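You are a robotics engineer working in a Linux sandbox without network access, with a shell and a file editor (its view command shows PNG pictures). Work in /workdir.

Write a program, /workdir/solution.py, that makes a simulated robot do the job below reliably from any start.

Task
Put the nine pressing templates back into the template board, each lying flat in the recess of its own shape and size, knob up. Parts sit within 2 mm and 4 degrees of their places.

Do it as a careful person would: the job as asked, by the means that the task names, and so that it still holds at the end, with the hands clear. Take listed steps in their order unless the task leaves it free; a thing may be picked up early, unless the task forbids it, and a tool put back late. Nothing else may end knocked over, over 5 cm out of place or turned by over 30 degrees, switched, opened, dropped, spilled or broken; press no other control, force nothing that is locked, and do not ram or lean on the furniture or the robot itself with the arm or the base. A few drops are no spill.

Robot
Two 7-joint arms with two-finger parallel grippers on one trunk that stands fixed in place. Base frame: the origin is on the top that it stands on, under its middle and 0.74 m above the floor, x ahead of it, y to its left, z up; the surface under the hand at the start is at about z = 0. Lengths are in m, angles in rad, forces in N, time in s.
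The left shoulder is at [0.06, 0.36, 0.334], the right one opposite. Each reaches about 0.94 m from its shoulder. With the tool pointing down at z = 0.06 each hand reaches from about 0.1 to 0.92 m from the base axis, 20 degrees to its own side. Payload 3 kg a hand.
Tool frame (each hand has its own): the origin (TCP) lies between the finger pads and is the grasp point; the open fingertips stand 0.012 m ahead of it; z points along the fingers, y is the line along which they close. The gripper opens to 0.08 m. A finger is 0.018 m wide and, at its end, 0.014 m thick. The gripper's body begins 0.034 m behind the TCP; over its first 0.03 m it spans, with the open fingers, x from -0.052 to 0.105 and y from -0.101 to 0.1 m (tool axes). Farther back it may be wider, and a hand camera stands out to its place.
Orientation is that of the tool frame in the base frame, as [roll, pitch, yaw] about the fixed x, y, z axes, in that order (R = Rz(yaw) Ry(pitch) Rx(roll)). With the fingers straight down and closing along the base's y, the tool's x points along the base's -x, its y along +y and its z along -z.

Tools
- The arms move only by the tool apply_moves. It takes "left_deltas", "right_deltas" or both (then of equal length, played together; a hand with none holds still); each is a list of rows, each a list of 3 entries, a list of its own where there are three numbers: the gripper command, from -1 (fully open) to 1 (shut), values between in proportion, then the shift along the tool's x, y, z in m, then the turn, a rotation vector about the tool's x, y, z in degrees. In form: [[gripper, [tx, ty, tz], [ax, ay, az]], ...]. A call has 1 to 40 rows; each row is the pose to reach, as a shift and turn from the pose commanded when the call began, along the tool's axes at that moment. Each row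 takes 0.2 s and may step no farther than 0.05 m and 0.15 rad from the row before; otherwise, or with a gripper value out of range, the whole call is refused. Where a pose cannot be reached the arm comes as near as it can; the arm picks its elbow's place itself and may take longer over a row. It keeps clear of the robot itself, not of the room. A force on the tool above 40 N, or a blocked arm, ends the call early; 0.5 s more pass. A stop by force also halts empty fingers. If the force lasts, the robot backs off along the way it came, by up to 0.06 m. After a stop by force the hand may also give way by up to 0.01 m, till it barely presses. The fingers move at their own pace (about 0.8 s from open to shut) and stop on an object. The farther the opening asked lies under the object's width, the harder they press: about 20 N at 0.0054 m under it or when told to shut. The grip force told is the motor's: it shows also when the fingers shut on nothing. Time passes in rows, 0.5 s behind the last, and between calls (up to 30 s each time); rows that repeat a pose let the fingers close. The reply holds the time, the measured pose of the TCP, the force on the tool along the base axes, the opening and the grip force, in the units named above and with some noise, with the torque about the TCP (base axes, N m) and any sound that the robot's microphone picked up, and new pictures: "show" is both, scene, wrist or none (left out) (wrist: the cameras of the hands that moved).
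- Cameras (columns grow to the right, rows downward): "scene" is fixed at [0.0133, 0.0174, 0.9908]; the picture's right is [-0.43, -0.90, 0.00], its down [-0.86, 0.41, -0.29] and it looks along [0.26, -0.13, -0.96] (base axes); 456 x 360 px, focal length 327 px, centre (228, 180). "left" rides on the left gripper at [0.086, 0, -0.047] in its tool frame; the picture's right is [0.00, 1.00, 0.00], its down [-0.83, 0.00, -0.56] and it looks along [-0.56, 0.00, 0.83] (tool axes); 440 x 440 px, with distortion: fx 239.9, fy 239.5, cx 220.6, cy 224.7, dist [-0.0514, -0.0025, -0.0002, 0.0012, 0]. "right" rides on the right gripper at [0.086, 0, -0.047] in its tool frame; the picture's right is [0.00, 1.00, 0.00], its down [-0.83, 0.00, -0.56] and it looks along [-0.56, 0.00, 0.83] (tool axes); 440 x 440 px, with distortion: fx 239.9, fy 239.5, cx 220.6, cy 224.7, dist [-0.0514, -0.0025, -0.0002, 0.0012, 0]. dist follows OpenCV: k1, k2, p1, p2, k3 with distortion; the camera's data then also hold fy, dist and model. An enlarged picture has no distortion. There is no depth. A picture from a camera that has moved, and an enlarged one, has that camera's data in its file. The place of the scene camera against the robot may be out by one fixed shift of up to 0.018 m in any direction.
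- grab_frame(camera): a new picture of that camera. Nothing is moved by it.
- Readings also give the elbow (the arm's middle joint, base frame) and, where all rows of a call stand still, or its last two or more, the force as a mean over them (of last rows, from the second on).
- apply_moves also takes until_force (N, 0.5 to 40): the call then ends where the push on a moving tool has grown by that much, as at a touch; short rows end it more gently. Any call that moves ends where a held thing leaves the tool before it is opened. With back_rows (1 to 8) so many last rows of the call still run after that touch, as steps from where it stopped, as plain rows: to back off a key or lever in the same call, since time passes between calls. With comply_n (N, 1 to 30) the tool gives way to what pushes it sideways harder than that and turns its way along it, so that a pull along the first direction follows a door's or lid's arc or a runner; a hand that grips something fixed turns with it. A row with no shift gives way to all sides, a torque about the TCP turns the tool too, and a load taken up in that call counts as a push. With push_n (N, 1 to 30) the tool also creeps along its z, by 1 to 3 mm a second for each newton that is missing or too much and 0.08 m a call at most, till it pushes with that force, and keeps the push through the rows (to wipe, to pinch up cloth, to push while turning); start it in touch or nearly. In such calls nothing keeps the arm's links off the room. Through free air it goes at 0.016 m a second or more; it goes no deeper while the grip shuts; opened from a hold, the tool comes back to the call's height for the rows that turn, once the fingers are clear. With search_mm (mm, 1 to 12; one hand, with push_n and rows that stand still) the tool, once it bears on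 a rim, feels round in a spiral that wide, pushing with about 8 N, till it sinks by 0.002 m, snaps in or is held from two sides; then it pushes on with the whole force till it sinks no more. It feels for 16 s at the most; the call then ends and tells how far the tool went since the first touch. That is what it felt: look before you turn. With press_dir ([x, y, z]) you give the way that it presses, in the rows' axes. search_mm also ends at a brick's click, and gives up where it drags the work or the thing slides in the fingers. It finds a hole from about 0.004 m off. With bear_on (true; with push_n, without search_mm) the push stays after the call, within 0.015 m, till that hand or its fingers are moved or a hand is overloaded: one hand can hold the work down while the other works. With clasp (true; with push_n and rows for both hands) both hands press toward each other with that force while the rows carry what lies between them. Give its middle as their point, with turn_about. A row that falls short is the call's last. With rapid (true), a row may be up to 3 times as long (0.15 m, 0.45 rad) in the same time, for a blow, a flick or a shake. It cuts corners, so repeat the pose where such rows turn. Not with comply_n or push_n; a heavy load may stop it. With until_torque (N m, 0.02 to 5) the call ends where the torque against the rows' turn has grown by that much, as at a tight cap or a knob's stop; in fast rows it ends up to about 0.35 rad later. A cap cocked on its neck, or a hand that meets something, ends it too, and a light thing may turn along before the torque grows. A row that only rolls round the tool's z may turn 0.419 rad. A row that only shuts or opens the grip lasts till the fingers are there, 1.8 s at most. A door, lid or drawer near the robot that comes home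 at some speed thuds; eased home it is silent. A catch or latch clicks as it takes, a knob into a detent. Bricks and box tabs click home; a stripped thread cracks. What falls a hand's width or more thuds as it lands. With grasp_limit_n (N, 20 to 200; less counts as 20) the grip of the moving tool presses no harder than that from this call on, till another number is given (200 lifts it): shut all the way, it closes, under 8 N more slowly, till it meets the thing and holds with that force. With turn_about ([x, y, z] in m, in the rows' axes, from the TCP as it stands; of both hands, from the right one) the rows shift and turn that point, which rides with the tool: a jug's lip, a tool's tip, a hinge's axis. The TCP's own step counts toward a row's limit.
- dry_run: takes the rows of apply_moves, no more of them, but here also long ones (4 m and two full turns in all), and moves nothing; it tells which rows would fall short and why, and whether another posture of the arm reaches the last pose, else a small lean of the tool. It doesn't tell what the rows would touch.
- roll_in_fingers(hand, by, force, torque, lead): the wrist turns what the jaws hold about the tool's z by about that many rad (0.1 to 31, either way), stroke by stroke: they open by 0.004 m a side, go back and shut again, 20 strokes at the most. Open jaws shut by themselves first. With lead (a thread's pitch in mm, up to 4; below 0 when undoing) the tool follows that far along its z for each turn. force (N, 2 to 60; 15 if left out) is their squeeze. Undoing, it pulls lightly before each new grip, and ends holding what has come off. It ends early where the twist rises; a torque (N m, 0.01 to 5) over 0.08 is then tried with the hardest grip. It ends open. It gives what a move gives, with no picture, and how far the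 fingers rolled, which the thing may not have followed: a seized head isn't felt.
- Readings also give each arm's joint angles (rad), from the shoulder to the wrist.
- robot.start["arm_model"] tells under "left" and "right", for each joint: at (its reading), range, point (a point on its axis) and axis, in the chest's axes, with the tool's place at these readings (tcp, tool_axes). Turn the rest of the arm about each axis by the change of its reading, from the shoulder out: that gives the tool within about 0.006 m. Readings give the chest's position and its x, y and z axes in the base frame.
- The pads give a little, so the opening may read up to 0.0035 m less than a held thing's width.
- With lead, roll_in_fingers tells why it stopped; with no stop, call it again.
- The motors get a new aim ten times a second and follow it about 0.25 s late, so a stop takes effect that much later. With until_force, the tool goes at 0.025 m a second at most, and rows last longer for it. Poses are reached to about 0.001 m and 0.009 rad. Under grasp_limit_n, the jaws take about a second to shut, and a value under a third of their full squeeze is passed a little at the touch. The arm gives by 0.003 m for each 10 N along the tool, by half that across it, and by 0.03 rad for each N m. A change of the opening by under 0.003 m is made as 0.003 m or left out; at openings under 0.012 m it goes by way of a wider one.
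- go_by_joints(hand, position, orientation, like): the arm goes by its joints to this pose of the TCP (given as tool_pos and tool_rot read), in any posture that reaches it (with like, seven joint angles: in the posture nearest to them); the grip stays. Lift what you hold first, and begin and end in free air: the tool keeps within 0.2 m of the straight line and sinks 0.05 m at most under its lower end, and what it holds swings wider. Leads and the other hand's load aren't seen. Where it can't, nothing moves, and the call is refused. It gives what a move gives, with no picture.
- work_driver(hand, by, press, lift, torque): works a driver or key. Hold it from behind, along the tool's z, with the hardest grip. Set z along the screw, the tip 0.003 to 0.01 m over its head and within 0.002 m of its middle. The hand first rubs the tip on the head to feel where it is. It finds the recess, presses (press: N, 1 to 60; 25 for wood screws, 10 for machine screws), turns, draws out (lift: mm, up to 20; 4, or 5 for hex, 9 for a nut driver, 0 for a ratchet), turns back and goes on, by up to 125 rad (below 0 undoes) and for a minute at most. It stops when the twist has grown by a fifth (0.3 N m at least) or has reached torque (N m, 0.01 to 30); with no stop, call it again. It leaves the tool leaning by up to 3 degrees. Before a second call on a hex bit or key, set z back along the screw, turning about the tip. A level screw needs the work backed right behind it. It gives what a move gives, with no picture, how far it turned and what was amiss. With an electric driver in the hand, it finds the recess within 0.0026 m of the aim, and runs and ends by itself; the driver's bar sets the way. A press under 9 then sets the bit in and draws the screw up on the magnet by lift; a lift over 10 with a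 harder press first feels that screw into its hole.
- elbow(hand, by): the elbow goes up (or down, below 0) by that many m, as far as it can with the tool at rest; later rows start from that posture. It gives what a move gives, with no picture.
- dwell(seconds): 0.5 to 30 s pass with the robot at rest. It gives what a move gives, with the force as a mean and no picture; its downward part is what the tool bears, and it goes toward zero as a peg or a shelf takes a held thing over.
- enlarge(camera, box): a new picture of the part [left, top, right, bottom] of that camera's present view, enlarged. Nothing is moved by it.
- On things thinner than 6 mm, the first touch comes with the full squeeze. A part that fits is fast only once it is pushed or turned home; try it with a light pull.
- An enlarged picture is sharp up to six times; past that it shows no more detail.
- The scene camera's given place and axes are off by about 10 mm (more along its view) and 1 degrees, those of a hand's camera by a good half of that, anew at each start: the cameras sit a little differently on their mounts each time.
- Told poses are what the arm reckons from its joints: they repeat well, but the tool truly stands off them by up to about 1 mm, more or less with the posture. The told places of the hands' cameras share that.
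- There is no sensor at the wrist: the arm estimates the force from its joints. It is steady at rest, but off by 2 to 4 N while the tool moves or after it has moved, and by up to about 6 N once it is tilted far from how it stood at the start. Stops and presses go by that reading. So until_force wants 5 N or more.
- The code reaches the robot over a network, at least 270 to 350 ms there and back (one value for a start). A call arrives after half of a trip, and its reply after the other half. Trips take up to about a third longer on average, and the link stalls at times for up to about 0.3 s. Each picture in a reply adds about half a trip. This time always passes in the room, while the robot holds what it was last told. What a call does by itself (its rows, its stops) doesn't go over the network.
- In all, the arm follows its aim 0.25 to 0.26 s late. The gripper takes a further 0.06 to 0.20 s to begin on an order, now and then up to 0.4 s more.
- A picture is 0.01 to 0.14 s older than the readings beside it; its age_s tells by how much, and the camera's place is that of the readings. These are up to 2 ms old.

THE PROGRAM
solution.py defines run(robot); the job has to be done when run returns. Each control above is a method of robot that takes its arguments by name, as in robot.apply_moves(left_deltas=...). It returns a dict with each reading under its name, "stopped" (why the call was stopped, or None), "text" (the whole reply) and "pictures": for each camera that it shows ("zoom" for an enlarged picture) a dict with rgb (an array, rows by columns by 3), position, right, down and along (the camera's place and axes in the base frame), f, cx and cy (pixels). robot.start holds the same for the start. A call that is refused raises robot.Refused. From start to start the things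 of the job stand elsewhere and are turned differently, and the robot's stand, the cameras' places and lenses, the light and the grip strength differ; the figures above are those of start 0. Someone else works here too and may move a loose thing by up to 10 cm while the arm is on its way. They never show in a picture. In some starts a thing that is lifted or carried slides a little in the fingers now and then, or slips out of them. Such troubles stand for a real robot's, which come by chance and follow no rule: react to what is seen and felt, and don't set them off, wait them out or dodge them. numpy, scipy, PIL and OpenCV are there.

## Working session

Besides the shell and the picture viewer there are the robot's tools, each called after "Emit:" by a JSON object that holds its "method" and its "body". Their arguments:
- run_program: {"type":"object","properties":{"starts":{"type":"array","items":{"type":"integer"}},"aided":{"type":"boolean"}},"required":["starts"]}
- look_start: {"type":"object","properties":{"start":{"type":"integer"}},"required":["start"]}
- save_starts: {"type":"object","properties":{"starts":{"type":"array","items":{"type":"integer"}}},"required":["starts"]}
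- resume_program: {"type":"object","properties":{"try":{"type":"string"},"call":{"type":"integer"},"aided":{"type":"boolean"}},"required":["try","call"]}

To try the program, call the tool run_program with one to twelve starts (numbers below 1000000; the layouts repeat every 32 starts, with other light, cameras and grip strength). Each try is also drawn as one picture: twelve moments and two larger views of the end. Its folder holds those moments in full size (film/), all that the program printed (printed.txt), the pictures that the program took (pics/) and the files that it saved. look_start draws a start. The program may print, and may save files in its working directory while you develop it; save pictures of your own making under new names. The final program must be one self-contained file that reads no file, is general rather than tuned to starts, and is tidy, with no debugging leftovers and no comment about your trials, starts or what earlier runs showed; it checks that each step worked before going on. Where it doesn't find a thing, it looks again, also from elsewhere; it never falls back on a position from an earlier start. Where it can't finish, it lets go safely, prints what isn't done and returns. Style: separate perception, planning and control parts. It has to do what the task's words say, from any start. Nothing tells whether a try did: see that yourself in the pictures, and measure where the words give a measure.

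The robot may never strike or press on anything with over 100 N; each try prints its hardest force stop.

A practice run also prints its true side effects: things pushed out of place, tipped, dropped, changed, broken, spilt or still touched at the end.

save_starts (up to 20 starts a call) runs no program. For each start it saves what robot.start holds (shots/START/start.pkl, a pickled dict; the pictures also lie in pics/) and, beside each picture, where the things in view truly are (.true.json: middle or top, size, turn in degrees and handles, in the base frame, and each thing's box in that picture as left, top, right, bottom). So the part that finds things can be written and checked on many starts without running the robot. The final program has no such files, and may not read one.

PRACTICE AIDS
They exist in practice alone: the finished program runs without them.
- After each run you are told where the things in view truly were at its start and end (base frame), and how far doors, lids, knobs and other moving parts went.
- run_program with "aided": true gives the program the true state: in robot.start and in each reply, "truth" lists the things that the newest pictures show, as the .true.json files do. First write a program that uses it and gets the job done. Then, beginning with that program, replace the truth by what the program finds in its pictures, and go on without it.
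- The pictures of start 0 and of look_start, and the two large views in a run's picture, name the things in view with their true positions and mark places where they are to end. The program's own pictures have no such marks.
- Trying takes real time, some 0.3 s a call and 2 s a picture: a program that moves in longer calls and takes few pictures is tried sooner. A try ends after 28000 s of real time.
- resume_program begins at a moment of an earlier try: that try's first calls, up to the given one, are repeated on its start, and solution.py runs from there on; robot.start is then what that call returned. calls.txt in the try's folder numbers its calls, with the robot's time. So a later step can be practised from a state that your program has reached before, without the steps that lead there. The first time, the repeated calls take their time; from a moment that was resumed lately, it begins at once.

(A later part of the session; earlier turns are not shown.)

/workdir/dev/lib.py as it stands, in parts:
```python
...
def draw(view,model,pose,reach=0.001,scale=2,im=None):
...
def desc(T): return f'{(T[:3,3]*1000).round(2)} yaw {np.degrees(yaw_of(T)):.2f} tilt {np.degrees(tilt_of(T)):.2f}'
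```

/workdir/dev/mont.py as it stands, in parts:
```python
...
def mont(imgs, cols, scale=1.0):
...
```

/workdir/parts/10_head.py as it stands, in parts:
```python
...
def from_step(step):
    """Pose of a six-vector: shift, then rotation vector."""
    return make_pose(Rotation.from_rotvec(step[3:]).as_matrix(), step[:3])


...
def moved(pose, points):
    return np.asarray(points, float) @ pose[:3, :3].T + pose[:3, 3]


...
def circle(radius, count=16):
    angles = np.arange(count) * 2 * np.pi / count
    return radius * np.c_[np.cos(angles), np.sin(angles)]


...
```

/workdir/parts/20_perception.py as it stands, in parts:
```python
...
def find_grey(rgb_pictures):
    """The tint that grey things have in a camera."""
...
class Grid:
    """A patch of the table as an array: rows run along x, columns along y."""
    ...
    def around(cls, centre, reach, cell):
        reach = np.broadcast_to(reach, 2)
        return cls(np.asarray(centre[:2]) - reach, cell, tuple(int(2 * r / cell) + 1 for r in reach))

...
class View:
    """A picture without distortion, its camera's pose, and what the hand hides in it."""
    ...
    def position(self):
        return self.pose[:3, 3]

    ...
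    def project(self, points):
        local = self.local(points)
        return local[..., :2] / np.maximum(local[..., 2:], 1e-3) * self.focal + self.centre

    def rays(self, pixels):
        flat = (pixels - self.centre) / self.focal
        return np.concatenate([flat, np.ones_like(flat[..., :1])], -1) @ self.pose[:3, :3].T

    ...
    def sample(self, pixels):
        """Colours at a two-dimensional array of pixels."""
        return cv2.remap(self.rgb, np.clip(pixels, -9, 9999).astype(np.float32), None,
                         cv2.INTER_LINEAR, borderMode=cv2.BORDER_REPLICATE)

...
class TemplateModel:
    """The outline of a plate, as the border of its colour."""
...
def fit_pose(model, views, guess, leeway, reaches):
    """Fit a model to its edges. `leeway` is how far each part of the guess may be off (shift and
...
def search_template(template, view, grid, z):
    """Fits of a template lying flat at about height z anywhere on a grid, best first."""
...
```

```bash
cd /workdir; cat parts/20_perception.py
```

```text
# ---------------------------------------------------------------------------
# Perception: pictures and colours
# ---------------------------------------------------------------------------

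TINT_AXES = np.array([[1, -1, 0], [1, 1, -2], [1, 1, 1]]).T / np.array([2 ** 0.5, 6 ** 0.5, 3])


def tints(rgb):
    """Two log-colour components, which shade leaves alone, and the log-lightness."""
    return np.log(rgb + 8.0) @ TINT_AXES


def find_grey(rgb_pictures):
    """The tint that grey things have in a camera."""
    colours = np.concatenate([tints(rgb[::3, ::3].reshape(-1, 3)) for rgb in rgb_pictures])
    colours = colours[(colours[:, 2] > 4.2) & (colours[:, 2] < 5.4), :2]
    grey = np.array([0.015, 0.045])
    for radius in (0.15, 0.10, 0.06, 0.04):
        near = colours[np.linalg.norm(colours - grey, axis=1) < radius]
        if len(near) > 20:
            grey = np.median(near, 0)
    return np.r_[grey, 0.0]


def ramp(values, low, high):
    return np.clip((values - low) / (high - low), 0.0, 1.0)


def hue_likeness(colours, tint, spread):
    """How far colours share a tint's hue and have at least a good part of its strength."""
    strength = np.linalg.norm(tint)
    along = colours[..., :2] @ tint / strength
    across = colours[..., :2] @ np.array([-tint[1], tint[0]]) / strength
    width = spread * (0.3 + np.abs(along))
    return np.exp(-0.5 * (across / width) ** 2) * ramp(along / strength, 0.35, 0.7)


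def black_likeness(colours, lightness):
    """How far colours are neutral and no lighter than the given log-lightness."""
    neutral = 1 - ramp(np.linalg.norm(colours[..., :2], axis=-1), 0.10, 0.22)
    return neutral * (1 - ramp(colours[..., 2] - lightness, 0.12, 0.40))


@dataclass
class Grid:
    """A patch of the table as an array: rows run along x, columns along y."""
    corner: np.ndarray
    cell: float
    shape: tuple

    @classmethod
    def around(cls, centre, reach, cell):
        reach = np.broadcast_to(reach, 2)
        return cls(np.asarray(centre[:2]) - reach, cell, tuple(int(2 * r / cell) + 1 for r in reach))

    def points(self):
        return np.moveaxis(np.indices(self.shape), 0, -1) * self.cell + self.corner

    def place(self, index):
        return self.corner + np.asarray(index) * self.cell

    def index(self, points):
        return (np.asarray(points)[..., :2] - self.corner) / self.cell


class View:
    """A picture without distortion, its camera's pose, and what the hand hides in it."""

    def __init__(self, picture):
        self.rgb = cv2.GaussianBlur(np.asarray(picture["rgb"], np.float32), (0, 0), 0.6)
        axes = np.c_[picture["right"], picture["down"], picture["along"]]
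        self.told_pose = make_pose(Rotation.from_matrix(axes).as_matrix(), picture["position"])
        self.pose = self.told_pose
        self.focal = float(picture["f"])
        self.centre = np.array([picture["cx"], picture["cy"]]) - 0.5
        self.size = np.array(self.rgb.shape[1::-1])
        self.grey = np.zeros(3)
        self.hidden = np.zeros(self.rgb.shape[:2], np.uint8)

    @property
    def position(self):
        return self.pose[:3, 3]

    def local(self, points):
        return (np.asarray(points, float) - self.position) @ self.pose[:3, :3]

    def project(self, points):
        local = self.local(points)
        return local[..., :2] / np.maximum(local[..., 2:], 1e-3) * self.focal + self.centre

    def rays(self, pixels):
        flat = (pixels - self.centre) / self.focal
        return np.concatenate([flat, np.ones_like(flat[..., :1])], -1) @ self.pose[:3, :3].T

    def pixels_per_metre(self, point):
        return self.focal / max(self.local(point)[2], 0.02)

    def silhouette(self, solids, margin):
        """Mask of convex solids, grown by a margin in metres."""
        mask = np.zeros_like(self.hidden)
        for points in solids:
            hull = cv2.convexHull(np.round(self.project(points)).astype(np.int32))
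            cv2.fillConvexPoly(mask, hull, 1)
            width = 2 * margin * self.pixels_per_metre(points.mean(0))
            cv2.polylines(mask, [hull], True, 1, int(np.clip(width, 1, 200)))
        return mask

    def shows(self, pixels, covered=None):
        """Which pixels lie in the picture and are not hidden."""
        hidden = self.hidden if covered is None else self.hidden | covered
        inside = ((pixels >= 3) & (pixels < self.size - 4)).all(-1)
        index = np.where(inside[..., None], pixels + 0.5, 0).astype(int)
        return inside & (hidden[index[..., 1], index[..., 0]] == 0)

    def sample(self, pixels):
        """Colours at a two-dimensional array of pixels."""
        return cv2.remap(self.rgb, np.clip(pixels, -9, 9999).astype(np.float32), None,
                         cv2.INTER_LINEAR, borderMode=cv2.BORDER_REPLICATE)

    def colours(self, rgb):
        return tints(rgb) - self.grey

    def median_colour(self, points, covered=None):
        pixels = self.project(points)
        pixels = pixels[self.shows(pixels, covered)]
        if len(pixels) < 4:
            return None
        return np.median(self.colours(self.sample(pixels[None])[0]), 0)

    def from_above(self, grid, z):
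        """The colours of a level plane on a grid, and where the picture shows it."""
        points = np.dstack([grid.points(), np.full(grid.shape, z)])
        pixels = self.project(points)
        return self.colours(self.sample(pixels)), self.shows(pixels)


# ---------------------------------------------------------------------------
# Perception: fitting a shape to its edges
# ---------------------------------------------------------------------------

@dataclass
class Fit:
    pose: np.ndarray
    support: float            # share of the visible outline that has an edge where it should
    count: int                # number of such edge points
    information: np.ndarray   # inverse covariance of a step from the pose

    def spread(self):
        """Standard deviations of the pose's shift and turn along its own axes."""
        return np.sqrt(np.diag(np.linalg.inv(self.information)))


class TemplateModel:
    """The outline of a plate, as the border of its colour."""

    def __init__(self, template):
        self.template = template
        self.points, self.normals = border_samples(template.outline, 0.0015)
        self.inner = at_height(np.r_[self.points - 0.002 * self.normals,
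                                     self.points - 0.004 * self.normals], PLATE_THICKNESS)

    def outline(self, view, pose):
        eye = moved(inverse(pose), view.position)
        side_seen = ((eye[:2] - self.points) * self.normals).sum(1) > 0
        on_top = side_seen != (eye[2] > PLATE_THICKNESS / 2)
        return at_height(self.points, on_top * PLATE_THICKNESS), self.normals

    def covered(self, view, pose):
        return view.silhouette([moved(pose, KNOB_POINTS)], 0.0015)

    def colour(self, view, pose):
        """The colour inside the outline, if it is this template's."""
        colour = view.median_colour(moved(pose, self.inner), self.covered(view, pose))
        if colour is None:
            return None
        if self.template.is_black:
            return colour if np.linalg.norm(colour[:2]) < 0.15 else None
        return colour if hue_likeness(colour, self.template.tint, 0.14) > 0.3 else None

    def likeness(self, view, pose):
        colour = self.colour(view, pose)
        if self.template.is_black:
            lightness = 4.2 if colour is None else colour[2]
            return lambda colours: black_likeness(colours, lightness)
        if colour is None:
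            return lambda colours: hue_likeness(colours, self.template.tint, 0.12)
        return lambda colours: hue_likeness(colours, colour[:2], 0.06)


class BoardModel:
    """The board's outline and its empty recesses, as the border of the wood."""

    def __init__(self, filled=()):
        self.rim, self.rim_normals = border_samples(BOARD_OUTLINE, 0.005)
        self.filled = list(filled)
        self.walls, self.wall_normals = np.zeros((0, 2)), np.zeros((0, 2))
        for template in TEMPLATES:
            if template not in self.filled:
                points, normals = border_samples(template.outline + template.seat[:2, 3], 0.0025)
                self.walls = np.r_[self.walls, points]
                self.wall_normals = np.r_[self.wall_normals, normals]

    def outline(self, view, pose):
        eye = moved(inverse(pose), view.position)
        side_seen = ((eye[:2] - self.rim) * self.rim_normals).sum(1) > 0
        slope = ((eye[:2] - self.walls) * self.wall_normals).sum(1) / eye[2]
        level = RECESS_WALL[np.argmin(RECESS_WALL[:, 0] + slope[:, None] * RECESS_WALL[:, 1], 1)]
        walls = at_height(self.walls + level[:, :1] * self.wall_normals, -level[:, 1])
        return (np.r_[at_height(self.rim, side_seen * -BOARD_HEIGHT), walls],
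                np.r_[self.rim_normals, -self.wall_normals])

    def covered(self, view, pose):
        return view.silhouette([moved(pose @ t.seat, KNOB_POINTS) for t in self.filled], 0.0015)

    def likeness(self, view, pose):
        return lambda colours: hue_likeness(colours, WOOD_TINT, 0.13)


def find_edges(view, pixels, normals, reach, likeness):
    """Along each normal, the offset in pixels at which a colour ends (nan where it doesn't)."""
    offsets = np.arange(-reach - 3.0, reach + 3.01, 0.5)
    lines = pixels[:, None] + offsets[:, None] * normals[:, None]
    along = normals[:, None, ::-1] * (1, -1)
    rgb = sum(view.sample(lines + k * along) for k in (-1.2, 0.0, 1.2)) / 3
    inside = likeness(view.colours(rgb))
    change = np.linalg.norm(rgb[:, 7:-3] - rgb[:, 3:-7], axis=2)
    border = inside[:, :-10] - inside[:, 10:]
    peak = (change[:, 1:-1] >= change[:, :-2]) & (change[:, 1:-1] >= change[:, 2:])
    usable = peak & (border[:, 1:-1] > 0.3) & (change[:, 1:-1] > 5.0)
    nearness = 1 - 0.3 * (offsets[6:-6] / max(reach, 1.0)) ** 2
    score = usable * border[:, 1:-1] * np.sqrt(change[:, 1:-1]) * nearness
    best = score.argmax(1) + 1
    rows = np.arange(len(best))
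    before, top, after = (change[rows, best + k] for k in (-1, 0, 1))
    fine = np.clip(0.5 * (after - before) / np.maximum(2 * top - before - after, 1e-6), -1, 1)
    return np.where(score.max(1) > 0, offsets[best + 5] + 0.5 * fine, np.nan)


def measure_outline(model, view, pose, reach):
    """Visible outline points of a model, their picture normals and the edges found for them."""
    points, normals = model.outline(view, pose)
    pixels = view.project(moved(pose, points))
    shown = view.shows(pixels, model.covered(view, pose))
    if not shown.any():
        return np.zeros((0, 3)), np.zeros((0, 2)), np.zeros((0, 2))
    points, normals, pixels = points[shown], at_height(normals[shown], 0.0), pixels[shown]
    outward = view.project(moved(pose, points + 1e-4 * normals)) - pixels
    along = view.project(moved(pose, points + 1e-4 * np.cross(normals, (0, 0, 1)))) - pixels
    across = along[:, ::-1] * (1, -1) / np.linalg.norm(along, axis=1, keepdims=True)
    across *= np.sign((across * outward).sum(1, keepdims=True))
    scale = np.median([view.pixels_per_metre(p) for p in moved(pose, points[::8])])
    offsets = find_edges(view, pixels, across, round(np.clip(reach * scale, 2, 60)),
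                         model.likeness(view, pose))
    return points, across, pixels + offsets[:, None] * across


def edge_errors(view, pose, points, across, edges):
    """Distances in pixels from outline points to their edges, and their change with the pose."""
    local = view.local(moved(pose, points))
    errors = ((edges - view.project(moved(pose, points))) * across).sum(1)
    pull = np.c_[across, -(across * local[:, :2]).sum(1) / local[:, 2]] * view.focal / local[:, 2:]
    pull = pull @ view.pose[:3, :3].T @ pose[:3, :3]
    return errors, np.c_[pull, np.cross(points, pull)]


EDGE_NOISE = 1.5   # pixels; generous, since neighbouring edge points err together


def fit_pose(model, views, guess, leeway, reaches):
    """Fit a model to its edges. `leeway` is how far each part of the guess may be off (shift and
    turn in its own axes), `reaches` how far to search for the edges in successive rounds."""
    stiffness = np.diag(1 / np.square(leeway))
    pose, information, hits, total = guess, stiffness, 0, 0
    for reach in reaches:
        outlines = [measure_outline(model, view, pose, reach) for view in views]
        total = sum(len(points) for points, _, _ in outlines)
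        for _ in range(5):
            information, hits = stiffness.copy(), 0
            pull = -stiffness @ to_step(inverse(guess) @ pose)
            for view, (points, across, edges) in zip(views, outlines):
                found = ~np.isnan(edges[:, 0])
                errors, slopes = edge_errors(view, pose, points[found], across[found], edges[found])
                scale = view.pixels_per_metre(pose[:3, 3])
                weights = (1 + (errors / max(0.8, 0.3 * reach * scale)) ** 2) ** -2 / EDGE_NOISE ** 2
                information += slopes.T @ (slopes * weights[:, None])
                pull += slopes.T @ (errors * weights)
                hits += int((np.abs(errors) < max(1.0, 0.0005 * scale)).sum())
            pose = pose @ from_step(np.linalg.solve(information, pull))
    return Fit(pose, hits / max(total, 1), hits, information)


FLAT = np.array([0.03, 0.03, 1e-5, 1e-5, 1e-5, 0.5])
FREE = np.array([0.03, 0.03, 0.03, 0.3, 0.3, 0.5])
WIDE_SEARCH = (0.008, 0.005, 0.003, 0.0015, 0.0008, 0.0008)
CLOSE_SEARCH = (0.003, 0.0015, 0.0008, 0.0008)


# ---------------------------------------------------------------------------
# Perception: finding the board and the templates
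# ---------------------------------------------------------------------------

def turned_patterns(paint, radius, cell, count):
    """A pattern drawn at `count` yaws. `paint(canvas, to_pixels)` draws it."""
    half = int(radius / cell) + 1
    for yaw in np.arange(count) * 2 * np.pi / count:
        def to_pixels(polygon, turn=rot_z(yaw)[:2, :2]):
            return np.round((polygon @ turn.T / cell + half)[:, ::-1] * 16).astype(np.int32)
        canvas = np.zeros((2 * half + 1, 2 * half + 1), np.float32)
        paint(canvas, to_pixels)
        yield yaw, canvas / np.abs(canvas).sum()


def best_matches(evidence, patterns):
    """For each cell the best score among the patterns centred there, and that pattern's yaw."""
    scores = np.full(evidence.shape, -1.0, np.float32)
    yaws = np.zeros(evidence.shape)
    for yaw, pattern in patterns:
        score = cv2.filter2D(evidence.astype(np.float32), -1, pattern,
                             borderType=cv2.BORDER_CONSTANT)
        yaws[score > scores] = yaw
        scores = np.maximum(scores, score)
    return scores, yaws


def paint_board(canvas, to_pixels):
    cv2.fillConvexPoly(canvas, to_pixels(BOARD_OUTLINE * 1.13), -1.0, shift=4)
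    cv2.fillConvexPoly(canvas, to_pixels(BOARD_OUTLINE), 1.0, shift=4)
    for template in TEMPLATES:
        cv2.fillConvexPoly(canvas, to_pixels(template.outline + template.seat[:2, 3]), -2.0, shift=4)


def search_board(view, grid, filled=(), z=BOARD_HEIGHT):
    """Find the board anywhere on a grid; all six parts of its pose are fitted."""
    colours, shown = view.from_above(grid, z)
    evidence = (2 * hue_likeness(colours, WOOD_TINT, 0.15) - 1) * shown
    scores, yaws = best_matches(evidence, turned_patterns(paint_board, 0.205, grid.cell, 90))
    index = np.unravel_index(scores.argmax(), scores.shape)
    guess = flat_pose(*grid.place(index), z, yaws[index])
    fit = fit_pose(BoardModel(filled), [view], guess, (0.03, 0.03, 0.02, 0.03, 0.03, 0.2),
                   (0.012,) + WIDE_SEARCH)
    return fit if scores[index] > 0.1 and fit.support > 0.45 and fit.count > 60 else None


def plate_evidence(template, colours, cell):
    """How much each cell of a view from above looks like this template's plate."""
    if not template.is_black:
        return hue_likeness(colours, template.tint, 0.12)
    size = int(0.05 / cell) | 1
    lightness = cv2.GaussianBlur(colours[..., 2].astype(np.float32), (0, 0), 1.0)
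    ground = ndimage.grey_closing(ndimage.grey_opening(lightness, size // 2), size)
    return black_likeness(colours, ground - 0.65)


def has_knob(view, pose):
    """Whether a pale knob stands where the pose puts it; None if that place is hidden."""
    knob = view.median_colour(moved(pose, at_height(circle(0.003), KNOB_TOP)))
    if knob is None:
        return None
    return bool(np.linalg.norm(knob[:2]) < 0.17 and knob[2] > 4.3)


def search_template(template, view, grid, z):
    """Fits of a template lying flat at about height z anywhere on a grid, best first."""
    colours, shown = view.from_above(grid, z + PLATE_THICKNESS * 0.7)
    likeness = plate_evidence(template, colours, grid.cell) * shown
    density = cv2.blur(likeness, (int(0.04 / grid.cell),) * 2)
    peaks = np.argwhere((density > 0.2) & (density == ndimage.maximum_filter(density, 0.04 // grid.cell)))
    if not len(peaks):
        return []

    def paint(canvas, to_pixels):
        cv2.fillConvexPoly(canvas, to_pixels(template.outline), -1.0, shift=4)
        cv2.polylines(canvas, [to_pixels(template.outline)], True, -1.0, int(0.02 / grid.cell), shift=4)
        cv2.fillConvexPoly(canvas, to_pixels(template.outline), 1.5, shift=4)
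        cv2.fillConvexPoly(canvas, to_pixels(circle(0.01)), 0.0, shift=4)

    patterns = list(turned_patterns(paint, 0.054, grid.cell, 60))
    evidence = (2 * likeness - 1) * shown
    model, half, fits = TemplateModel(template), int(0.07 / grid.cell), []
    for peak in sorted(peaks, key=lambda p: -density[tuple(p)])[:14]:
        low = np.maximum(peak - half, 0)
        patch = evidence[low[0]:peak[0] + half + 1, low[1]:peak[1] + half + 1]
        options = []
        for part in np.array_split(np.arange(len(patterns)), 6):
            scores, yaws = best_matches(patch, [patterns[k] for k in part])
            index = np.unravel_index(scores.argmax(), scores.shape)
            options.append((scores[index], flat_pose(*grid.place(low + index), z, yaws[index])))
        top = max(score for score, _ in options)
        for score, guess in options:
            if score > max(0.35, top - 0.12):
                fit = fit_pose(model, [view], guess, FLAT + (0, 0, 0.004, 0, 0, 0), WIDE_SEARCH[1:])
                if fit.count > 25 and has_knob(view, fit.pose) and model.colour(view, fit.pose) is not None:
                    fits.append(fit)
    return sorted(fits, key=lambda fit: -fit.support)
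```

```bash
cd /workdir; cat dev/lib.py dev/kin.py dev/explore_base.py dev/layouts.py dev/show.py dev/mont.py
```

```text
import glob,pickle,sys,cv2,numpy as np
sys.path.insert(0,'/workdir/dev')
from mont import mont
for _f in sorted(glob.glob('/workdir/parts/*.py')):
    exec(compile(open(_f).read(),_f,'exec'))
np.set_printoptions(precision=2,suppress=True,linewidth=200)
def draw(view,model,pose,reach=0.001,scale=2,im=None):
    if im is None:
        im=np.clip(view.rgb[...,::-1],0,255).astype(np.uint8).copy(); im[view.hidden>0]//=2
        im=cv2.resize(im,None,fx=scale,fy=scale,interpolation=cv2.INTER_CUBIC)
    P,A,E=measure_outline(model,view,pose,reach)
    if len(P):
      U=view.project(moved(pose,P))
      for u,e in zip(U,E):
        ok=np.linalg.norm(u-e)<max(1,0.0005*view.pixels_per_metre(pose[:3,3]))
        cv2.circle(im,tuple(((u+.5)*scale-.5).round().astype(int)),1,(0,255,0) if ok else (0,0,255),-1)
    return im
def desc(T): return f'{(T[:3,3]*1000).round(2)} yaw {np.degrees(yaw_of(T)):.2f} tilt {np.degrees(tilt_of(T)):.2f}'
import numpy as np
SH={'left':np.array([0.06,0.36,0.334]),'right':np.array([0.06,-0.36,0.334])}
SG={'left':np.array([-1,1,-1,1,-1,1,-1.]),'right':np.ones(7)}
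LO=np.array([-2.862,-1.727,-2.862,0.105,-2.862,-0.575,-3.647]);HI=np.array([2.862,1.727,2.862,3.036,2.862,3.124,2.076])
UP=np.array([0.0825,0,0.316]);FO=np.array([-0.0825,0,0.384]);HA=np.array([-0.088,0,0.207])
def rz(a):
    a=np.asarray(a,float);c,s=np.cos(a),np.sin(a);R=np.zeros(a.shape+(3,3));R[...,0,0]=R[...,1,1]=c;R[...,0,1]=-s;R[...,1,0]=s;R[...,2,2]=1;return R
def ry(a):
    a=np.asarray(a,float);c,s=np.cos(a),np.sin(a);R=np.zeros(a.shape+(3,3));R[...,0,0]=R[...,2,2]=c;R[...,0,2]=s;R[...,2,0]=-s;R[...,1,1]=1;return R
def frames(h,q):
    q=np.asarray(q)*SG[h];Rs=[];R=np.eye(3)
    for j in range(7):
        R=R@(rz if j%2==0 else ry)(q[...,j]);Rs.append(R)
    E=SH[h]+Rs[2]@UP;W=E+Rs[3]@FO;T=W+Rs[5]@HA
    return Rs,E,W,T
def fk(h,q):
    Rs,E,W,T=frames(h,q);return Rs[6],T
def ik(h,R,p,step=0.02,margin=0.02):
    q7=np.arange(LO[6],HI[6],step)*SG[h][6]
    R6=R@rz(-q7);d=p-R6@HA-SH[h]
    a,b=np.linalg.norm(UP),np.linalg.norm(FO)
    c=((d**2).sum(1)-a*a-b*b)/(2*a*b);ok=abs(c)<1
    q7,R6,d=q7[ok],R6[ok],d[ok]
    q4=np.arccos(c[ok])+np.arctan2(UP[0],UP[2])-np.arctan2(FO[0],FO[2])
    u=ry(-q4)@UP+FO;w=np.einsum('nji,nj->ni',R6,d)
    s=-w[:,1]/u[:,0];ok=abs(s)<1
    q7,R6,q4,u,w,s=[x[ok] for x in(q7,R6,q4,u,w,s)]
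    out=[]
    for q5 in(np.arcsin(s),np.pi-np.arcsin(s)):
        q6=np.arctan2(u[:,0]*np.cos(q5),u[:,2])-np.arctan2(w[:,0],w[:,2])
        M=R6@ry(-q6)@rz(-q5)@ry(-q4)
        for k in(1,-1):
            out.append(np.stack([np.arctan2(k*M[:,1,2],k*M[:,0,2]),k*np.arccos(np.clip(M[:,2,2],-1,1)),np.arctan2(k*M[:,2,1],-k*M[:,2,0]),q4,q5,q6,q7],1))
    q=np.concatenate(out)*SG[h];mid=(LO+HI)/2
    q=(q-mid+np.pi)%(2*np.pi)-np.pi+mid
    return q[((q>LO+margin)&(q<HI-margin)).all(1)]
import numpy as np, pickle, math
from scipy.spatial.transform import Rotation as Rot
def pose(rd,h):
    return Rot.from_euler('xyz',rd[h+'_tool_rot']).as_matrix(), np.array(rd[h+'_tool_pos'],float)
def down(yaw,tilt=0.0):
    R=np.array([[-1,0,0],[0,1,0],[0,0,-1.]])
    return Rot.from_euler('z',yaw).as_matrix()@R@Rot.from_euler('y',tilt).as_matrix()
class X:
    def __init__(s,robot):
        s.r=robot; s.rd=robot.start; s.log=[]; s.g={'left':-1,'right':-1}
    def move(s,h,R,p,step=0.04,**kw):
        R0,p0=pose(s.rd,h)
        d=R0.T@(np.array(p)-p0); w=Rot.from_matrix(R0.T@R).as_rotvec()
        n=max(1,int(math.ceil(max(np.linalg.norm(d)/step,np.linalg.norm(w)/0.14))))
        rows=[[s.g[h],list(d*k/n),list(np.degrees(w*k/n))] for k in range(1,n+1)]
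        s.rd=s.r.apply_moves(**{h+'_deltas':rows},show='none',**kw)
        R1,p1=pose(s.rd,h)
        print('move',h,np.round(p,4),'err',np.round((p1-p)*1000,1),np.round(np.degrees(Rot.from_matrix(R.T@R1).as_rotvec()),2),s.rd['stopped'],s.rd[h+'_joint angles'],s.rd[h+'_force'],s.rd['time_s'])
    def grip(s,h,g):
        s.g[h]=g
        s.rd=s.r.apply_moves(**{h+'_deltas':[[g,[0,0,0],[0,0,0]]]},show='none')
        print('grip',g,s.rd[h+'_gripper_width'],s.rd[h+'_gripper_force'],s.rd['time_s'])
    def pic(s,cam,tag,box=None):
        r=s.r.grab_frame(camera=cam) if box is None else s.r.enlarge(camera=cam,box=box)
        p=r['pictures'][cam if box is None else 'zoom']
        s.log.append(dict(tag=tag,cam=cam,box=box,pic=p,rd={k:v for k,v in s.rd.items() if k!='pictures'},reply={k:v for k,v in r.items() if k!='pictures'}))
        return p
    def save(s):
        pickle.dump(s.log,open('log.pkl','wb'))
    def goto(s,h,R,p,like=None):
        t=s.rd['time_s']
        try:
            kw={} if like is None else {'like':[float(v) for v in like]}
            s.rd=s.r.go_by_joints(hand=h,position=[float(v) for v in p],orientation=[float(v) for v in Rot.from_matrix(R).as_euler('xyz')],**kw)
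        except s.r.Refused as e:
            print('REFUSED',np.round(p,3),e); return False
        R1,p1=pose(s.rd,h)
        print('goto',h,np.round(p,4),'err',np.round((p1-p)*1000,1),np.round(np.degrees(Rot.from_matrix(R.T@R1).as_rotvec()),2),s.rd['stopped'],s.rd[h+'_joint angles'],None if like is None else np.round(np.array(s.rd[h+'_joint angles'])-like,2),round(s.rd['time_s']-t,1))
        return True
    def dry(s,h,poses):
        R0,p0=pose(s.rd,h)
        rows=[[s.g[h],list(R0.T@(np.array(p)-p0)),list(np.degrees(Rot.from_matrix(R0.T@R).as_rotvec()))] for R,p in poses]
        try: return s.r.dry_run(**{h+'_deltas':rows})['text']
        except s.r.Refused as e: return 'REFUSED '+str(e)
    def look(s,h,cam_pos,yaw,tilt):
        R=down(yaw,tilt); s.move(h,R,np.array(cam_pos)-R@np.array([0.086,0,-0.047]))
    def zoom(s,h,tag,pt,half):
        R,p=pose(s.rd,h); c=R.T@(np.array(pt)-p)-[0.086,0,-0.047]
        z=c@[-0.561,0,0.828];u=220.6+240*c[1]/z;v=224.7+240*(c@[-0.828,0,-0.561])/z;r=max(240*half/z,37)
        r=min(r,219);u=np.clip(u,r,440-r);v=np.clip(v,r,440-r)
        return s.pic(h,tag,[int(u-r),int(v-r),int(u+r),int(v+r)])
import json,numpy as np,cv2,sys
sys.path.insert(0,'dev')
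from mont import mont
COL={'cuff':(40,40,40),'placket':(30,120,240),'flap':(170,60,120),'red':(40,40,210),'round':(150,150,20),'green':(50,160,50),'small':(30,200,220),'medium':(200,90,30),'large':(180,130,240)}
def things(i):
    seen={}
    for c in ['scene','left','right']:
        for t in json.load(open(f'shots/{i}/pics/000_{c}.true.json'))['things']: seen.setdefault(t['name'],t)
    return seen
if __name__=='__main__':
  ims=[]
  S=330
  for i in range(32):
    im=np.full((300,440,3),255,np.uint8)
    P=lambda x,y:(int((0.48-y)*S),int((0.78-x)*S))
    for y in(0.36,-0.36): cv2.circle(im,P(0.06,y),int(0.08*S),(150,150,150),-1)
    cv2.circle(im,P(0,0),4,(0,0,0),-1)
    for n,t in things(i).items():
        a=np.radians(t['yaw']);R=np.array([[np.cos(a),-np.sin(a)],[np.sin(a),np.cos(a)]])
        c=np.array([[1,1],[1,-1],[-1,-1],[-1,1]])*np.array(t['size'][:2])/2@R.T+t['centre'][:2]
        pts=np.array([P(*q) for q in c])
        if n.endswith('template'): cv2.fillPoly(im,[pts],COL[n.split()[0]])
        else: cv2.polylines(im,[pts],True,(0,0,255) if t['foot_top_z'][1]>0.04 else (0,0,0))
    cv2.putText(im,str(i),(5,25),0,0.8,(0,0,0),2); cv2.rectangle(im,(0,0),(439,299),(0,0,0))
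    ims.append(im)
  cv2.imwrite('view/a.png',mont(ims[:16],4));cv2.imwrite('view/b.png',mont(ims[16:],4))
import sys,pickle,cv2,re
sys.path.insert(0,'dev')
from mont import mont
L=pickle.load(open(sys.argv[1]+'/log.pkl','rb'))
ims=[]
for l in L:
    if re.search(sys.argv[2],l['tag']):
        im=l['pic']['rgb'][...,::-1].copy(); cv2.putText(im,l['tag'],(3,14),0,0.5,(0,255,255),1); ims.append(im)
cv2.imwrite('view/a.png',mont(ims,int(sys.argv[3]),float(sys.argv[4])))
import sys, cv2, numpy as np
def mont(imgs, cols, scale=1.0):
    imgs=[cv2.resize(i,None,fx=scale,fy=scale,interpolation=cv2.INTER_CUBIC) for i in imgs]
    h=max(i.shape[0] for i in imgs); w=max(i.shape[1] for i in imgs)
    rows=(len(imgs)+cols-1)//cols
    out=np.zeros((rows*h,cols*w,3),np.uint8)
    for k,i in enumerate(imgs):
        if i.ndim==2: i=np.dstack([i]*3)
        out[k//cols*h:k//cols*h+i.shape[0],k%cols*w:k%cols*w+i.shape[1]]=i
    return out
if __name__=='__main__':
    out=sys.argv[1]; cols=int(sys.argv[2]); sc=float(sys.argv[3])
    cv2.imwrite(out,mont([cv2.imread(f) for f in sys.argv[4:]],cols,sc))
```

```bash
cd /workdir; python3 dev/show.py runs/006_start0 'tpl' 4 1.0; cp view/a.png view/tpl.png; python3 - <<'E'
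import pickle
L=pickle.load(open('runs/006_start0/log.pkl','rb'))
for l in L: print(l['tag'],l['box'],l['pic']['f'],l['pic']['position'])
E
cat dev/t2.py dev/m2.py
```

```text
board0 None 239.9 [ 0.4    -0.1146  0.2803]
boardz0 [72, 77, 367, 372] 340.6 [ 0.4    -0.1146  0.2803]
rec0_00 [91, 110, 183, 202] 1098.6 [ 0.4    -0.1146  0.2803]
rec0_01 [173, 109, 266, 201] 1118.4 [ 0.4    -0.1146  0.2803]
rec0_02 [256, 109, 348, 201] 1106.2 [ 0.4    -0.1146  0.2803]
rec0_10 [91, 174, 183, 266] 1115.1 [ 0.4    -0.1146  0.2803]
rec0_11 [174, 174, 266, 266] 1140.2 [ 0.4    -0.1146  0.2803]
rec0_12 [257, 173, 349, 265] 1121.8 [ 0.4    -0.1146  0.2803]
rec0_20 [91, 243, 183, 335] 1099.7 [ 0.4    -0.1146  0.2803]
rec0_21 [174, 243, 266, 335] 1126.3 [ 0.4    -0.1146  0.2803]
rec0_22 [257, 242, 349, 335] 1096.5 [ 0.4    -0.1146  0.2803]
board1 None 239.9 [ 0.2801 -0.1154  0.241 ]
boardz1 [67, 72, 372, 377] 328.2 [ 0.2801 -0.1154  0.241 ]
rec1_00 [65, 95, 176, 206] 893.7 [ 0.2801 -0.1154  0.241 ]
rec1_01 [165, 96, 276, 207] 929.4 [ 0.28   -0.1154  0.241 ]
rec1_02 [265, 97, 376, 208] 902.3 [ 0.2801 -0.1154  0.241 ]
rec1_10 [85, 172, 181, 268] 1066.1 [ 0.28   -0.1154  0.241 ]
rec1_11 [172, 172, 268, 269] 1081.6 [ 0.2801 -0.1154  0.241 ]
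rec1_12 [258, 173, 355, 269] 1063.0 [ 0.28   -0.1154  0.241 ]
rec1_20 [101, 234, 186, 318] 1201.5 [ 0.28   -0.1154  0.241 ]
rec1_21 [177, 234, 262, 319] 1225.2 [ 0.28   -0.1154  0.241 ]
rec1_22 [253, 235, 337, 319] 1223.9 [ 0.28   -0.1154  0.241 ]
board2 None 239.9 [ 0.3997 -0.2499  0.2407]
boardz2 [72, 89, 369, 385] 337.7 [ 0.3997 -0.2499  0.2407]
board3 None 239.9 [ 3.990e-01 -2.000e-04  2.415e-01]
boardz3 [66, 67, 374, 374] 325.5 [ 3.990e-01 -2.000e-04  2.415e-01]
board4 None 239.9 [ 0.3299 -0.1992  0.2003]
boardz4 [48, 29, 413, 394] 265.8 [ 0.3299 -0.1992  0.2003]
tpl cuff [174, 138, 265, 229] 1147.2 [ 0.361  -0.3146  0.2817]
tpl large pocket [175, 143, 266, 233] 1150.7 [ 0.3811 -0.401   0.2813]
tpl red collar [172, 43, 268, 138] 1043.2 [ 0.3609 -0.3884  0.2811]
tpl placket [172, 31, 268, 127] 1020.3 [ 0.359  -0.1247  0.2812]
tpl small pocket [43, 0, 167, 123] 718.7 [ 0.2497 -0.0525  0.2809]
tpl flap [211, 0, 323, 112] 835.4 [ 0.25   -0.0526  0.2809]
tpl green collar [326, 0, 440, 113] 740.7 [ 0.25   -0.0526  0.2809]
tpl medium pocket [177, 220, 263, 306] 1214.5 [0.4716 0.0984 0.2807]
flip0.25 None 327.4 [0.0133 0.0174 0.9908]
flip0.2 None 327.4 [0.0133 0.0174 0.9908]
from lib import *
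import json,time
for i in range(32):
    s=pickle.load(open(f'shots/{i}/start.pkl','rb'));v=View(s['pictures']['scene']);v.grey=find_grey([v.rgb])
    T={t['name']:t for t in json.load(open(f'shots/{i}/pics/000_scene.true.json'))['things']}
    t0=time.time();f=search_board(v,Grid.around((0.4,0),(0.5,0.9),0.004));b=T['template board']
    print(i,v.grey[:2],f and (round(f.support,2),f.count,((f.pose[:3,3]-b['centre'])*1000-[0,0,9]).round(0).tolist(),round(np.degrees(yaw_of(f.pose))-b['yaw'],1)),round(time.time()-t0,1))
import sys,pickle,cv2,numpy as np
from scipy.spatial.transform import Rotation as Rot
from scipy.optimize import least_squares
from scipy.ndimage import map_coordinates
np.set_printoptions(precision=2,suppress=True,linewidth=200)
SHP={'small':[(-20,22),(-20,-12),(0,-22),(20,-12),(20,22)],'medium':[(-23.5,25.5),(-23.5,-14),(0,-25.5),(23.5,-14),(23.5,25.5)],'large':[(-27,29),(-27,-16),(0,-29),(27,-16),(27,29)],
'red':[(-34,20),(-34,4),(-14,-12),(34,-20),(21,20)],'round':[(-26,26),(-26,-10),(-22,-21),(-12,-26),(12,-26),(22,-21),(26,-10),(26,26)],'green':[(-21,20),(-34,-20),(14,-12),(34,4),(34,20)],
'cuff':[(-36,16),(-36,-8),(-28,-16),(28,-16),(36,-8),(36,16)],'placket':[(-36.5,12),(-36.5,-12),(25.5,-12),(36.5,0),(25.5,12)],'flap':[(-32,17),(-32,-4),(0,-17),(32,-4),(32,17)]}
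CEN={n:np.array([(-88,0,88)[i%3],(75,0,-75)[i//3]],float) for i,n in enumerate(SHP)}
L=[l for l in pickle.load(open('runs/006_start0/log.pkl','rb')) if l['tag'].startswith(('boardz','rec'))]
grp=[int(l['tag'][6]) if l['tag'][0]=='b' else int(l['tag'][3]) for l in L]
V0=np.concatenate([np.array(SHP[n],float)+CEN[n] for n in SHP]);idx=[];k=0
for n in SHP:
    m=len(SHP[n]);idx+=[(k+i,k+(i+1)%m) for i in range(m)];k+=m
idx=np.array(idx);nV=len(V0)
OUT=np.array([(-136,115),(-136,-115),(136,-115),(136,115)],float)
def cam(l,g,x):
    p=l['pic'];R=np.c_[p['right'],p['down'],p['along']];U,_,Vt=np.linalg.svd(R);R=U@Vt;c=p['position']*1000
    m=x[:6];v=x[10+6*g:16+6*g]
    c=c+R@(m[3:]+v[3:]);R=R@Rot.from_rotvec((m[:3]+v[:3])/200).as_matrix()
    B=Rot.from_euler('z',-np.pi/2+x[8]/200).as_matrix();b=np.array([400+x[6],-115+x[7],19+x[9]])
    return R.T@B,R.T@(b-c),p['f']*(1+x[40]/200),np.array([p['cx'],p['cy']])+x[41:43]
def proj(C,P):
    q=P@C[0].T+C[1];return q[...,:2]/q[...,2:]*C[2]+C[3]
def lines(C,x):
    V=V0+x[48:].reshape(-1,2);a,b=V[idx[:,0]],V[idx[:,1]];t=(b-a)/np.linalg.norm(b-a,axis=1)[:,None];n=np.c_[t[:,1],-t[:,0]]
    prof=[(x[43],0),(0,-x[44]),(0,-x[45])]
    A=np.array([np.c_[a+n*o,np.full(len(a),z)] for o,z in prof]);Bq=np.array([np.c_[b+n*o,np.full(len(a),z)] for o,z in prof])
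    a,b=OUT,np.roll(OUT,-1,0)
    A2=np.array([np.c_[a,np.full(4,z)] for z in(0,0,-19)]);B2=np.array([np.c_[b,np.full(4,z)] for z in(0,0,-19)])
    A=proj(C,np.concatenate([A,A2],1));B=proj(C,np.concatenate([Bq,B2],1));t=B-A;t/=np.linalg.norm(t,axis=2)[...,None]
    return A,B,np.stack([-t[...,1],t[...,0]],2)
def res1(C,x,e,P):
    A,B,N=lines(C,x);d=((P-A[:,e])*N[:,e]).sum(2)
    return np.where(e<len(idx),d.max(0),d.min(0))
def measure(l,C,x,w):
    im=l['pic']['rgb'].astype(float);ch=im[...,0]-im[...,2];A,B,N=lines(C,x);es=[];Ps=[]
    s=np.arange(-w,w+.01,.25)
    for e in range(A.shape[1]):
        o=(A[:,e]*N[1,e]).sum(1)+(B[:,e]*N[1,e]).sum(1);k=o.argmin() if e<len(idx) else o.argmax()
        if e>=len(idx) and k==2: continue
        ln=np.linalg.norm(B[k,e]-A[k,e]);m=int(min(ln/6,25))
        for t in np.linspace(.2,.8,m):
            p=A[k,e]*(1-t)+B[k,e]*t
            if p.min()<w+2 or p.max()>437-w: continue
            n=N[k,e]*(1 if e<len(idx) else -1);q=p+s[:,None]*n;v=map_coordinates(ch,[q[:,1],q[:,0]],order=1)
            if v[0]>28 or v[-1]<35: continue
            lo=v[0];i0=np.argmax(v>lo+14);hi=v[min(i0+8,len(v)-1)];th=(lo+hi)/2;i=np.argmax(v>th)
            if i==0 or hi<lo+20: continue
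            es.append(e);Ps.append(p+n*(s[i-1]+.25*(th-v[i-1])/(v[i]-v[i-1])))
    return np.array(es,int),np.array(Ps).reshape(-1,2)
if __name__=='__main__':
  x=np.zeros(48+2*nV);x[43:46]=1.2,2.5,5
  for w,free in((14,0),(10,0),(7,0),(5,1),(3,1),(3,1)):
    M=[measure(l,cam(l,g,x),x,w*(1 if l['tag'][0]=='b' else 2 if w>5 else 1)) for l,g in zip(L,grp)]
    def F(x):
        r=[res1(cam(l,g,x),x,*m) for l,g,m in zip(L,grp,M)]
        return np.concatenate(r+[x[10:40]*.5,x[:10]*.02,x[48:]*(.05 if free else 30),x[40:41]*(.1 if free else 30),x[41:43]*(.02 if free else 30),(x[43:46]-[1.2,2.5,5])*(.05 if free else 30),x[46:48]])
    r=least_squares(F,x,loss='soft_l1',f_scale=.4,max_nfev=12);x=r.x
    print(w,len(r.fun),np.median(abs(r.fun)),'mount',x[:6],'board',x[6:10],'f,c',x[40:43],'prof',x[43:46])
  print(x[10:40].reshape(-1,6))
  V=V0+x[48:].reshape(-1,2);k=0
  for n in SHP:
    m=len(SHP[n]);print(n,(V[k:k+m]-CEN[n]).round(2).tolist());k+=m
  np.save('dev/x.npy',x)
```

View /workdir/view/tpl.png

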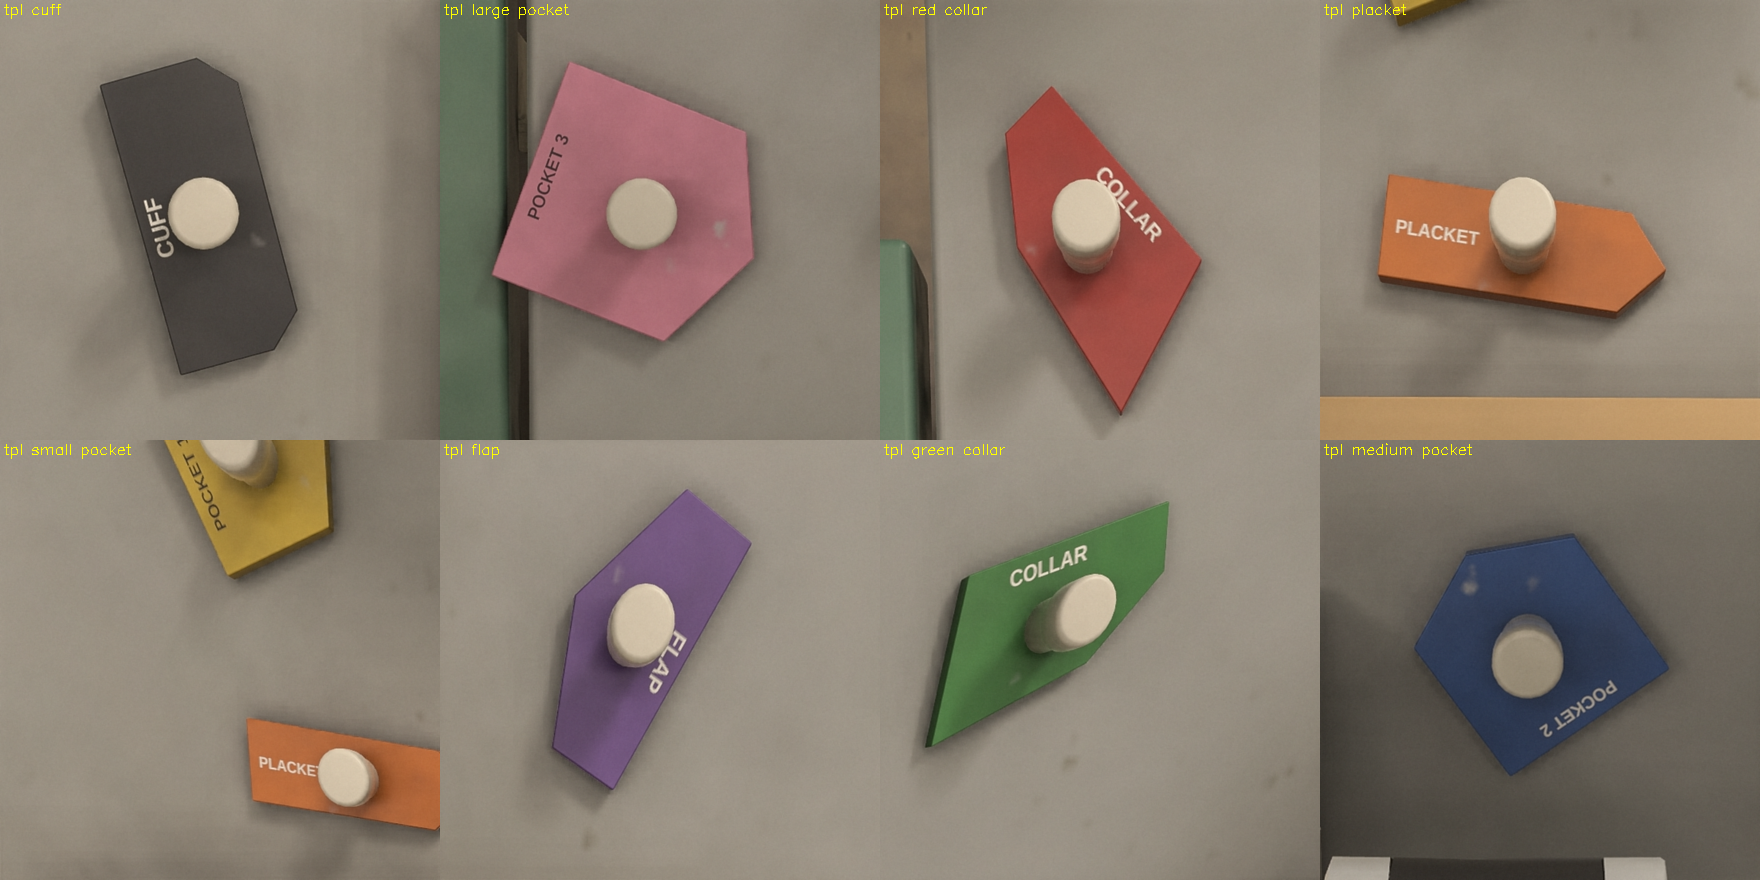

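View /workdir/start0/pics/000_scene.png

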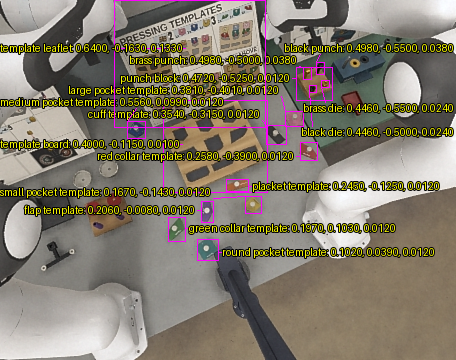

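```bash
cd /workdir; cat > dev/t3.py <<'E'
from lib import *
L=[l for l in pickle.load(open('runs/006_start0/log.pkl','rb')) if l['tag'].startswith(('tpl','boardz'))]
corr=from_step(np.r_[np.array([2.7,-0.8,-5.2])/1000,np.array([-1.69,1.66,-0.91])/200])
grey=find_grey([l['pic']['rgb'] for l in L]);print(grey)
ims=[]
import time
for l in L:
    if not l['tag'].startswith('tpl'): continue
    v=View(l['pic']);v.pose=v.told_pose@corr;v.grey=grey
    t=[t for t in TEMPLATES if t.name==l['tag'][4:]][0]
    r=v.rays(np.array([220.,220]));c=v.position-r*v.position[2]/r[2]
    t0=time.time()
    fits=search_template(t,v,Grid.around(c,0.1,0.002),0.0)
    print(t.name,[(round(f.support,2),f.count) for f in fits],round(time.time()-t0,2))
    if not fits: continue
    f=fit_pose(TemplateModel(t),[v],fits[0].pose,FLAT,CLOSE_SEARCH)
    im=draw(v,TemplateModel(t),f.pose)
    # knob top
    lum=v.rgb.mean(2);c0=v.project(moved(f.pose,[0,0,KNOB_TOP]))
    P=[]
    for a in np.arange(0,6.28,0.1):
        d=np.array([np.cos(a),np.sin(a),0]);rs=np.arange(0.003,0.012,0.00005)
        pts=moved(f.pose,np.array([0,0,KNOB_TOP])+rs[:,None]*d);s=v.sample(v.project(pts)[None])[0]
        g=np.linalg.norm(s[4:]-s[:-4],axis=1);k=g.argmax()
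        if g[k]>25:P.append(rs[k+2]*d[:2])
    P=np.array(P);r=least_squares(lambda x:np.linalg.norm(P-x[:2],axis=1)-x[2],[0,0,0.007],loss='cauchy',f_scale=0.0001).x
    o=t.outline;n=np.roll(o,-1,0);cr=o[:,0]*n[:,1]-o[:,1]*n[:,0];cen=((o+n)*cr[:,None]).sum(0)/3/cr.sum()
    print('   ',desc(f.pose),f.support,'knob',r*1000,'centroid',cen*1000,'mean',o.mean(0)*1000)
    for p in P: cv2.circle(im,tuple((v.project(moved(f.pose,[*p,KNOB_TOP]))*2+.5).astype(int)),1,(255,0,0),-1)
    ims.append(im)
cv2.imwrite('view/a.png',mont(ims,4,0.55))
E
python3 dev/t3.py
```

```text
[0.04 0.1  0.  ]
cuff [(0.95, 123), (0.95, 123), (0.69, 90), (0.69, 90)] 0.2
    [ 352.72 -314.51   -0.52] yaw -164.48 tilt 0.00 0.9461538461538461 knob [0.03 0.97 7.99] centroid [0.   1.38] mean [ 0.   -1.67]
large pocket [(1.0, 134), (0.5, 67), (0.49, 66)] 0.11
    [ 379.7  -402.19   -1.87] yaw 159.54 tilt 0.00 1.0 knob [-0.04 -1.06  8.  ] centroid [0.   2.11] mean [ 0.  -1.6]
red collar [(0.98, 119), (0.25, 31)] 0.1
    [ 254.33 -389.92   -4.94] yaw 43.18 tilt 0.00 0.9672131147540983 knob [-0.02 -0.12  8.15] centroid [1.14 1.75] mean [-4.2  1.4]
placket [(0.91, 97), (0.91, 97), (0.91, 97), (0.91, 97), (0.91, 97), (0.91, 97), (0.61, 65), (0.61, 65), (0.61, 65), (0.61, 65), (0.61, 65), (0.61, 65)] 0.58
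    [ 242.5  -126.85   -7.33] yaw 82.20 tilt 0.00 0.9065420560747663 knob [0.55 1.12 8.05] centroid [-2.18  1.  ] mean [3.4 1. ]
small pocket [] 0.95
flap [(0.81, 94)] 0.1
    [203.85  -7.75  -5.71] yaw -29.23 tilt 0.00 0.8103448275862069 knob [1.29 1.28 9.11] centroid [0.   2.99] mean [0.  1.8]
green collar [(0.98, 120)] 0.09
    [193.17 104.35  -4.  ] yaw 108.10 tilt 0.00 0.9836065573770492 knob [-0.3  -0.25  8.04] centroid [-1.14  1.75] mean [4.2 1.4]
medium pocket [(1.0, 117), (1.0, 117), (0.51, 60), (0.5, 59), (0.48, 56), (0.46, 54)] 0.21
    [557.38  99.81  -2.11] yaw -54.48 tilt 0.00 1.0 knob [-0.24 -1.3   8.13] centroid [0.   1.73] mean [ 0.   -1.54]
```

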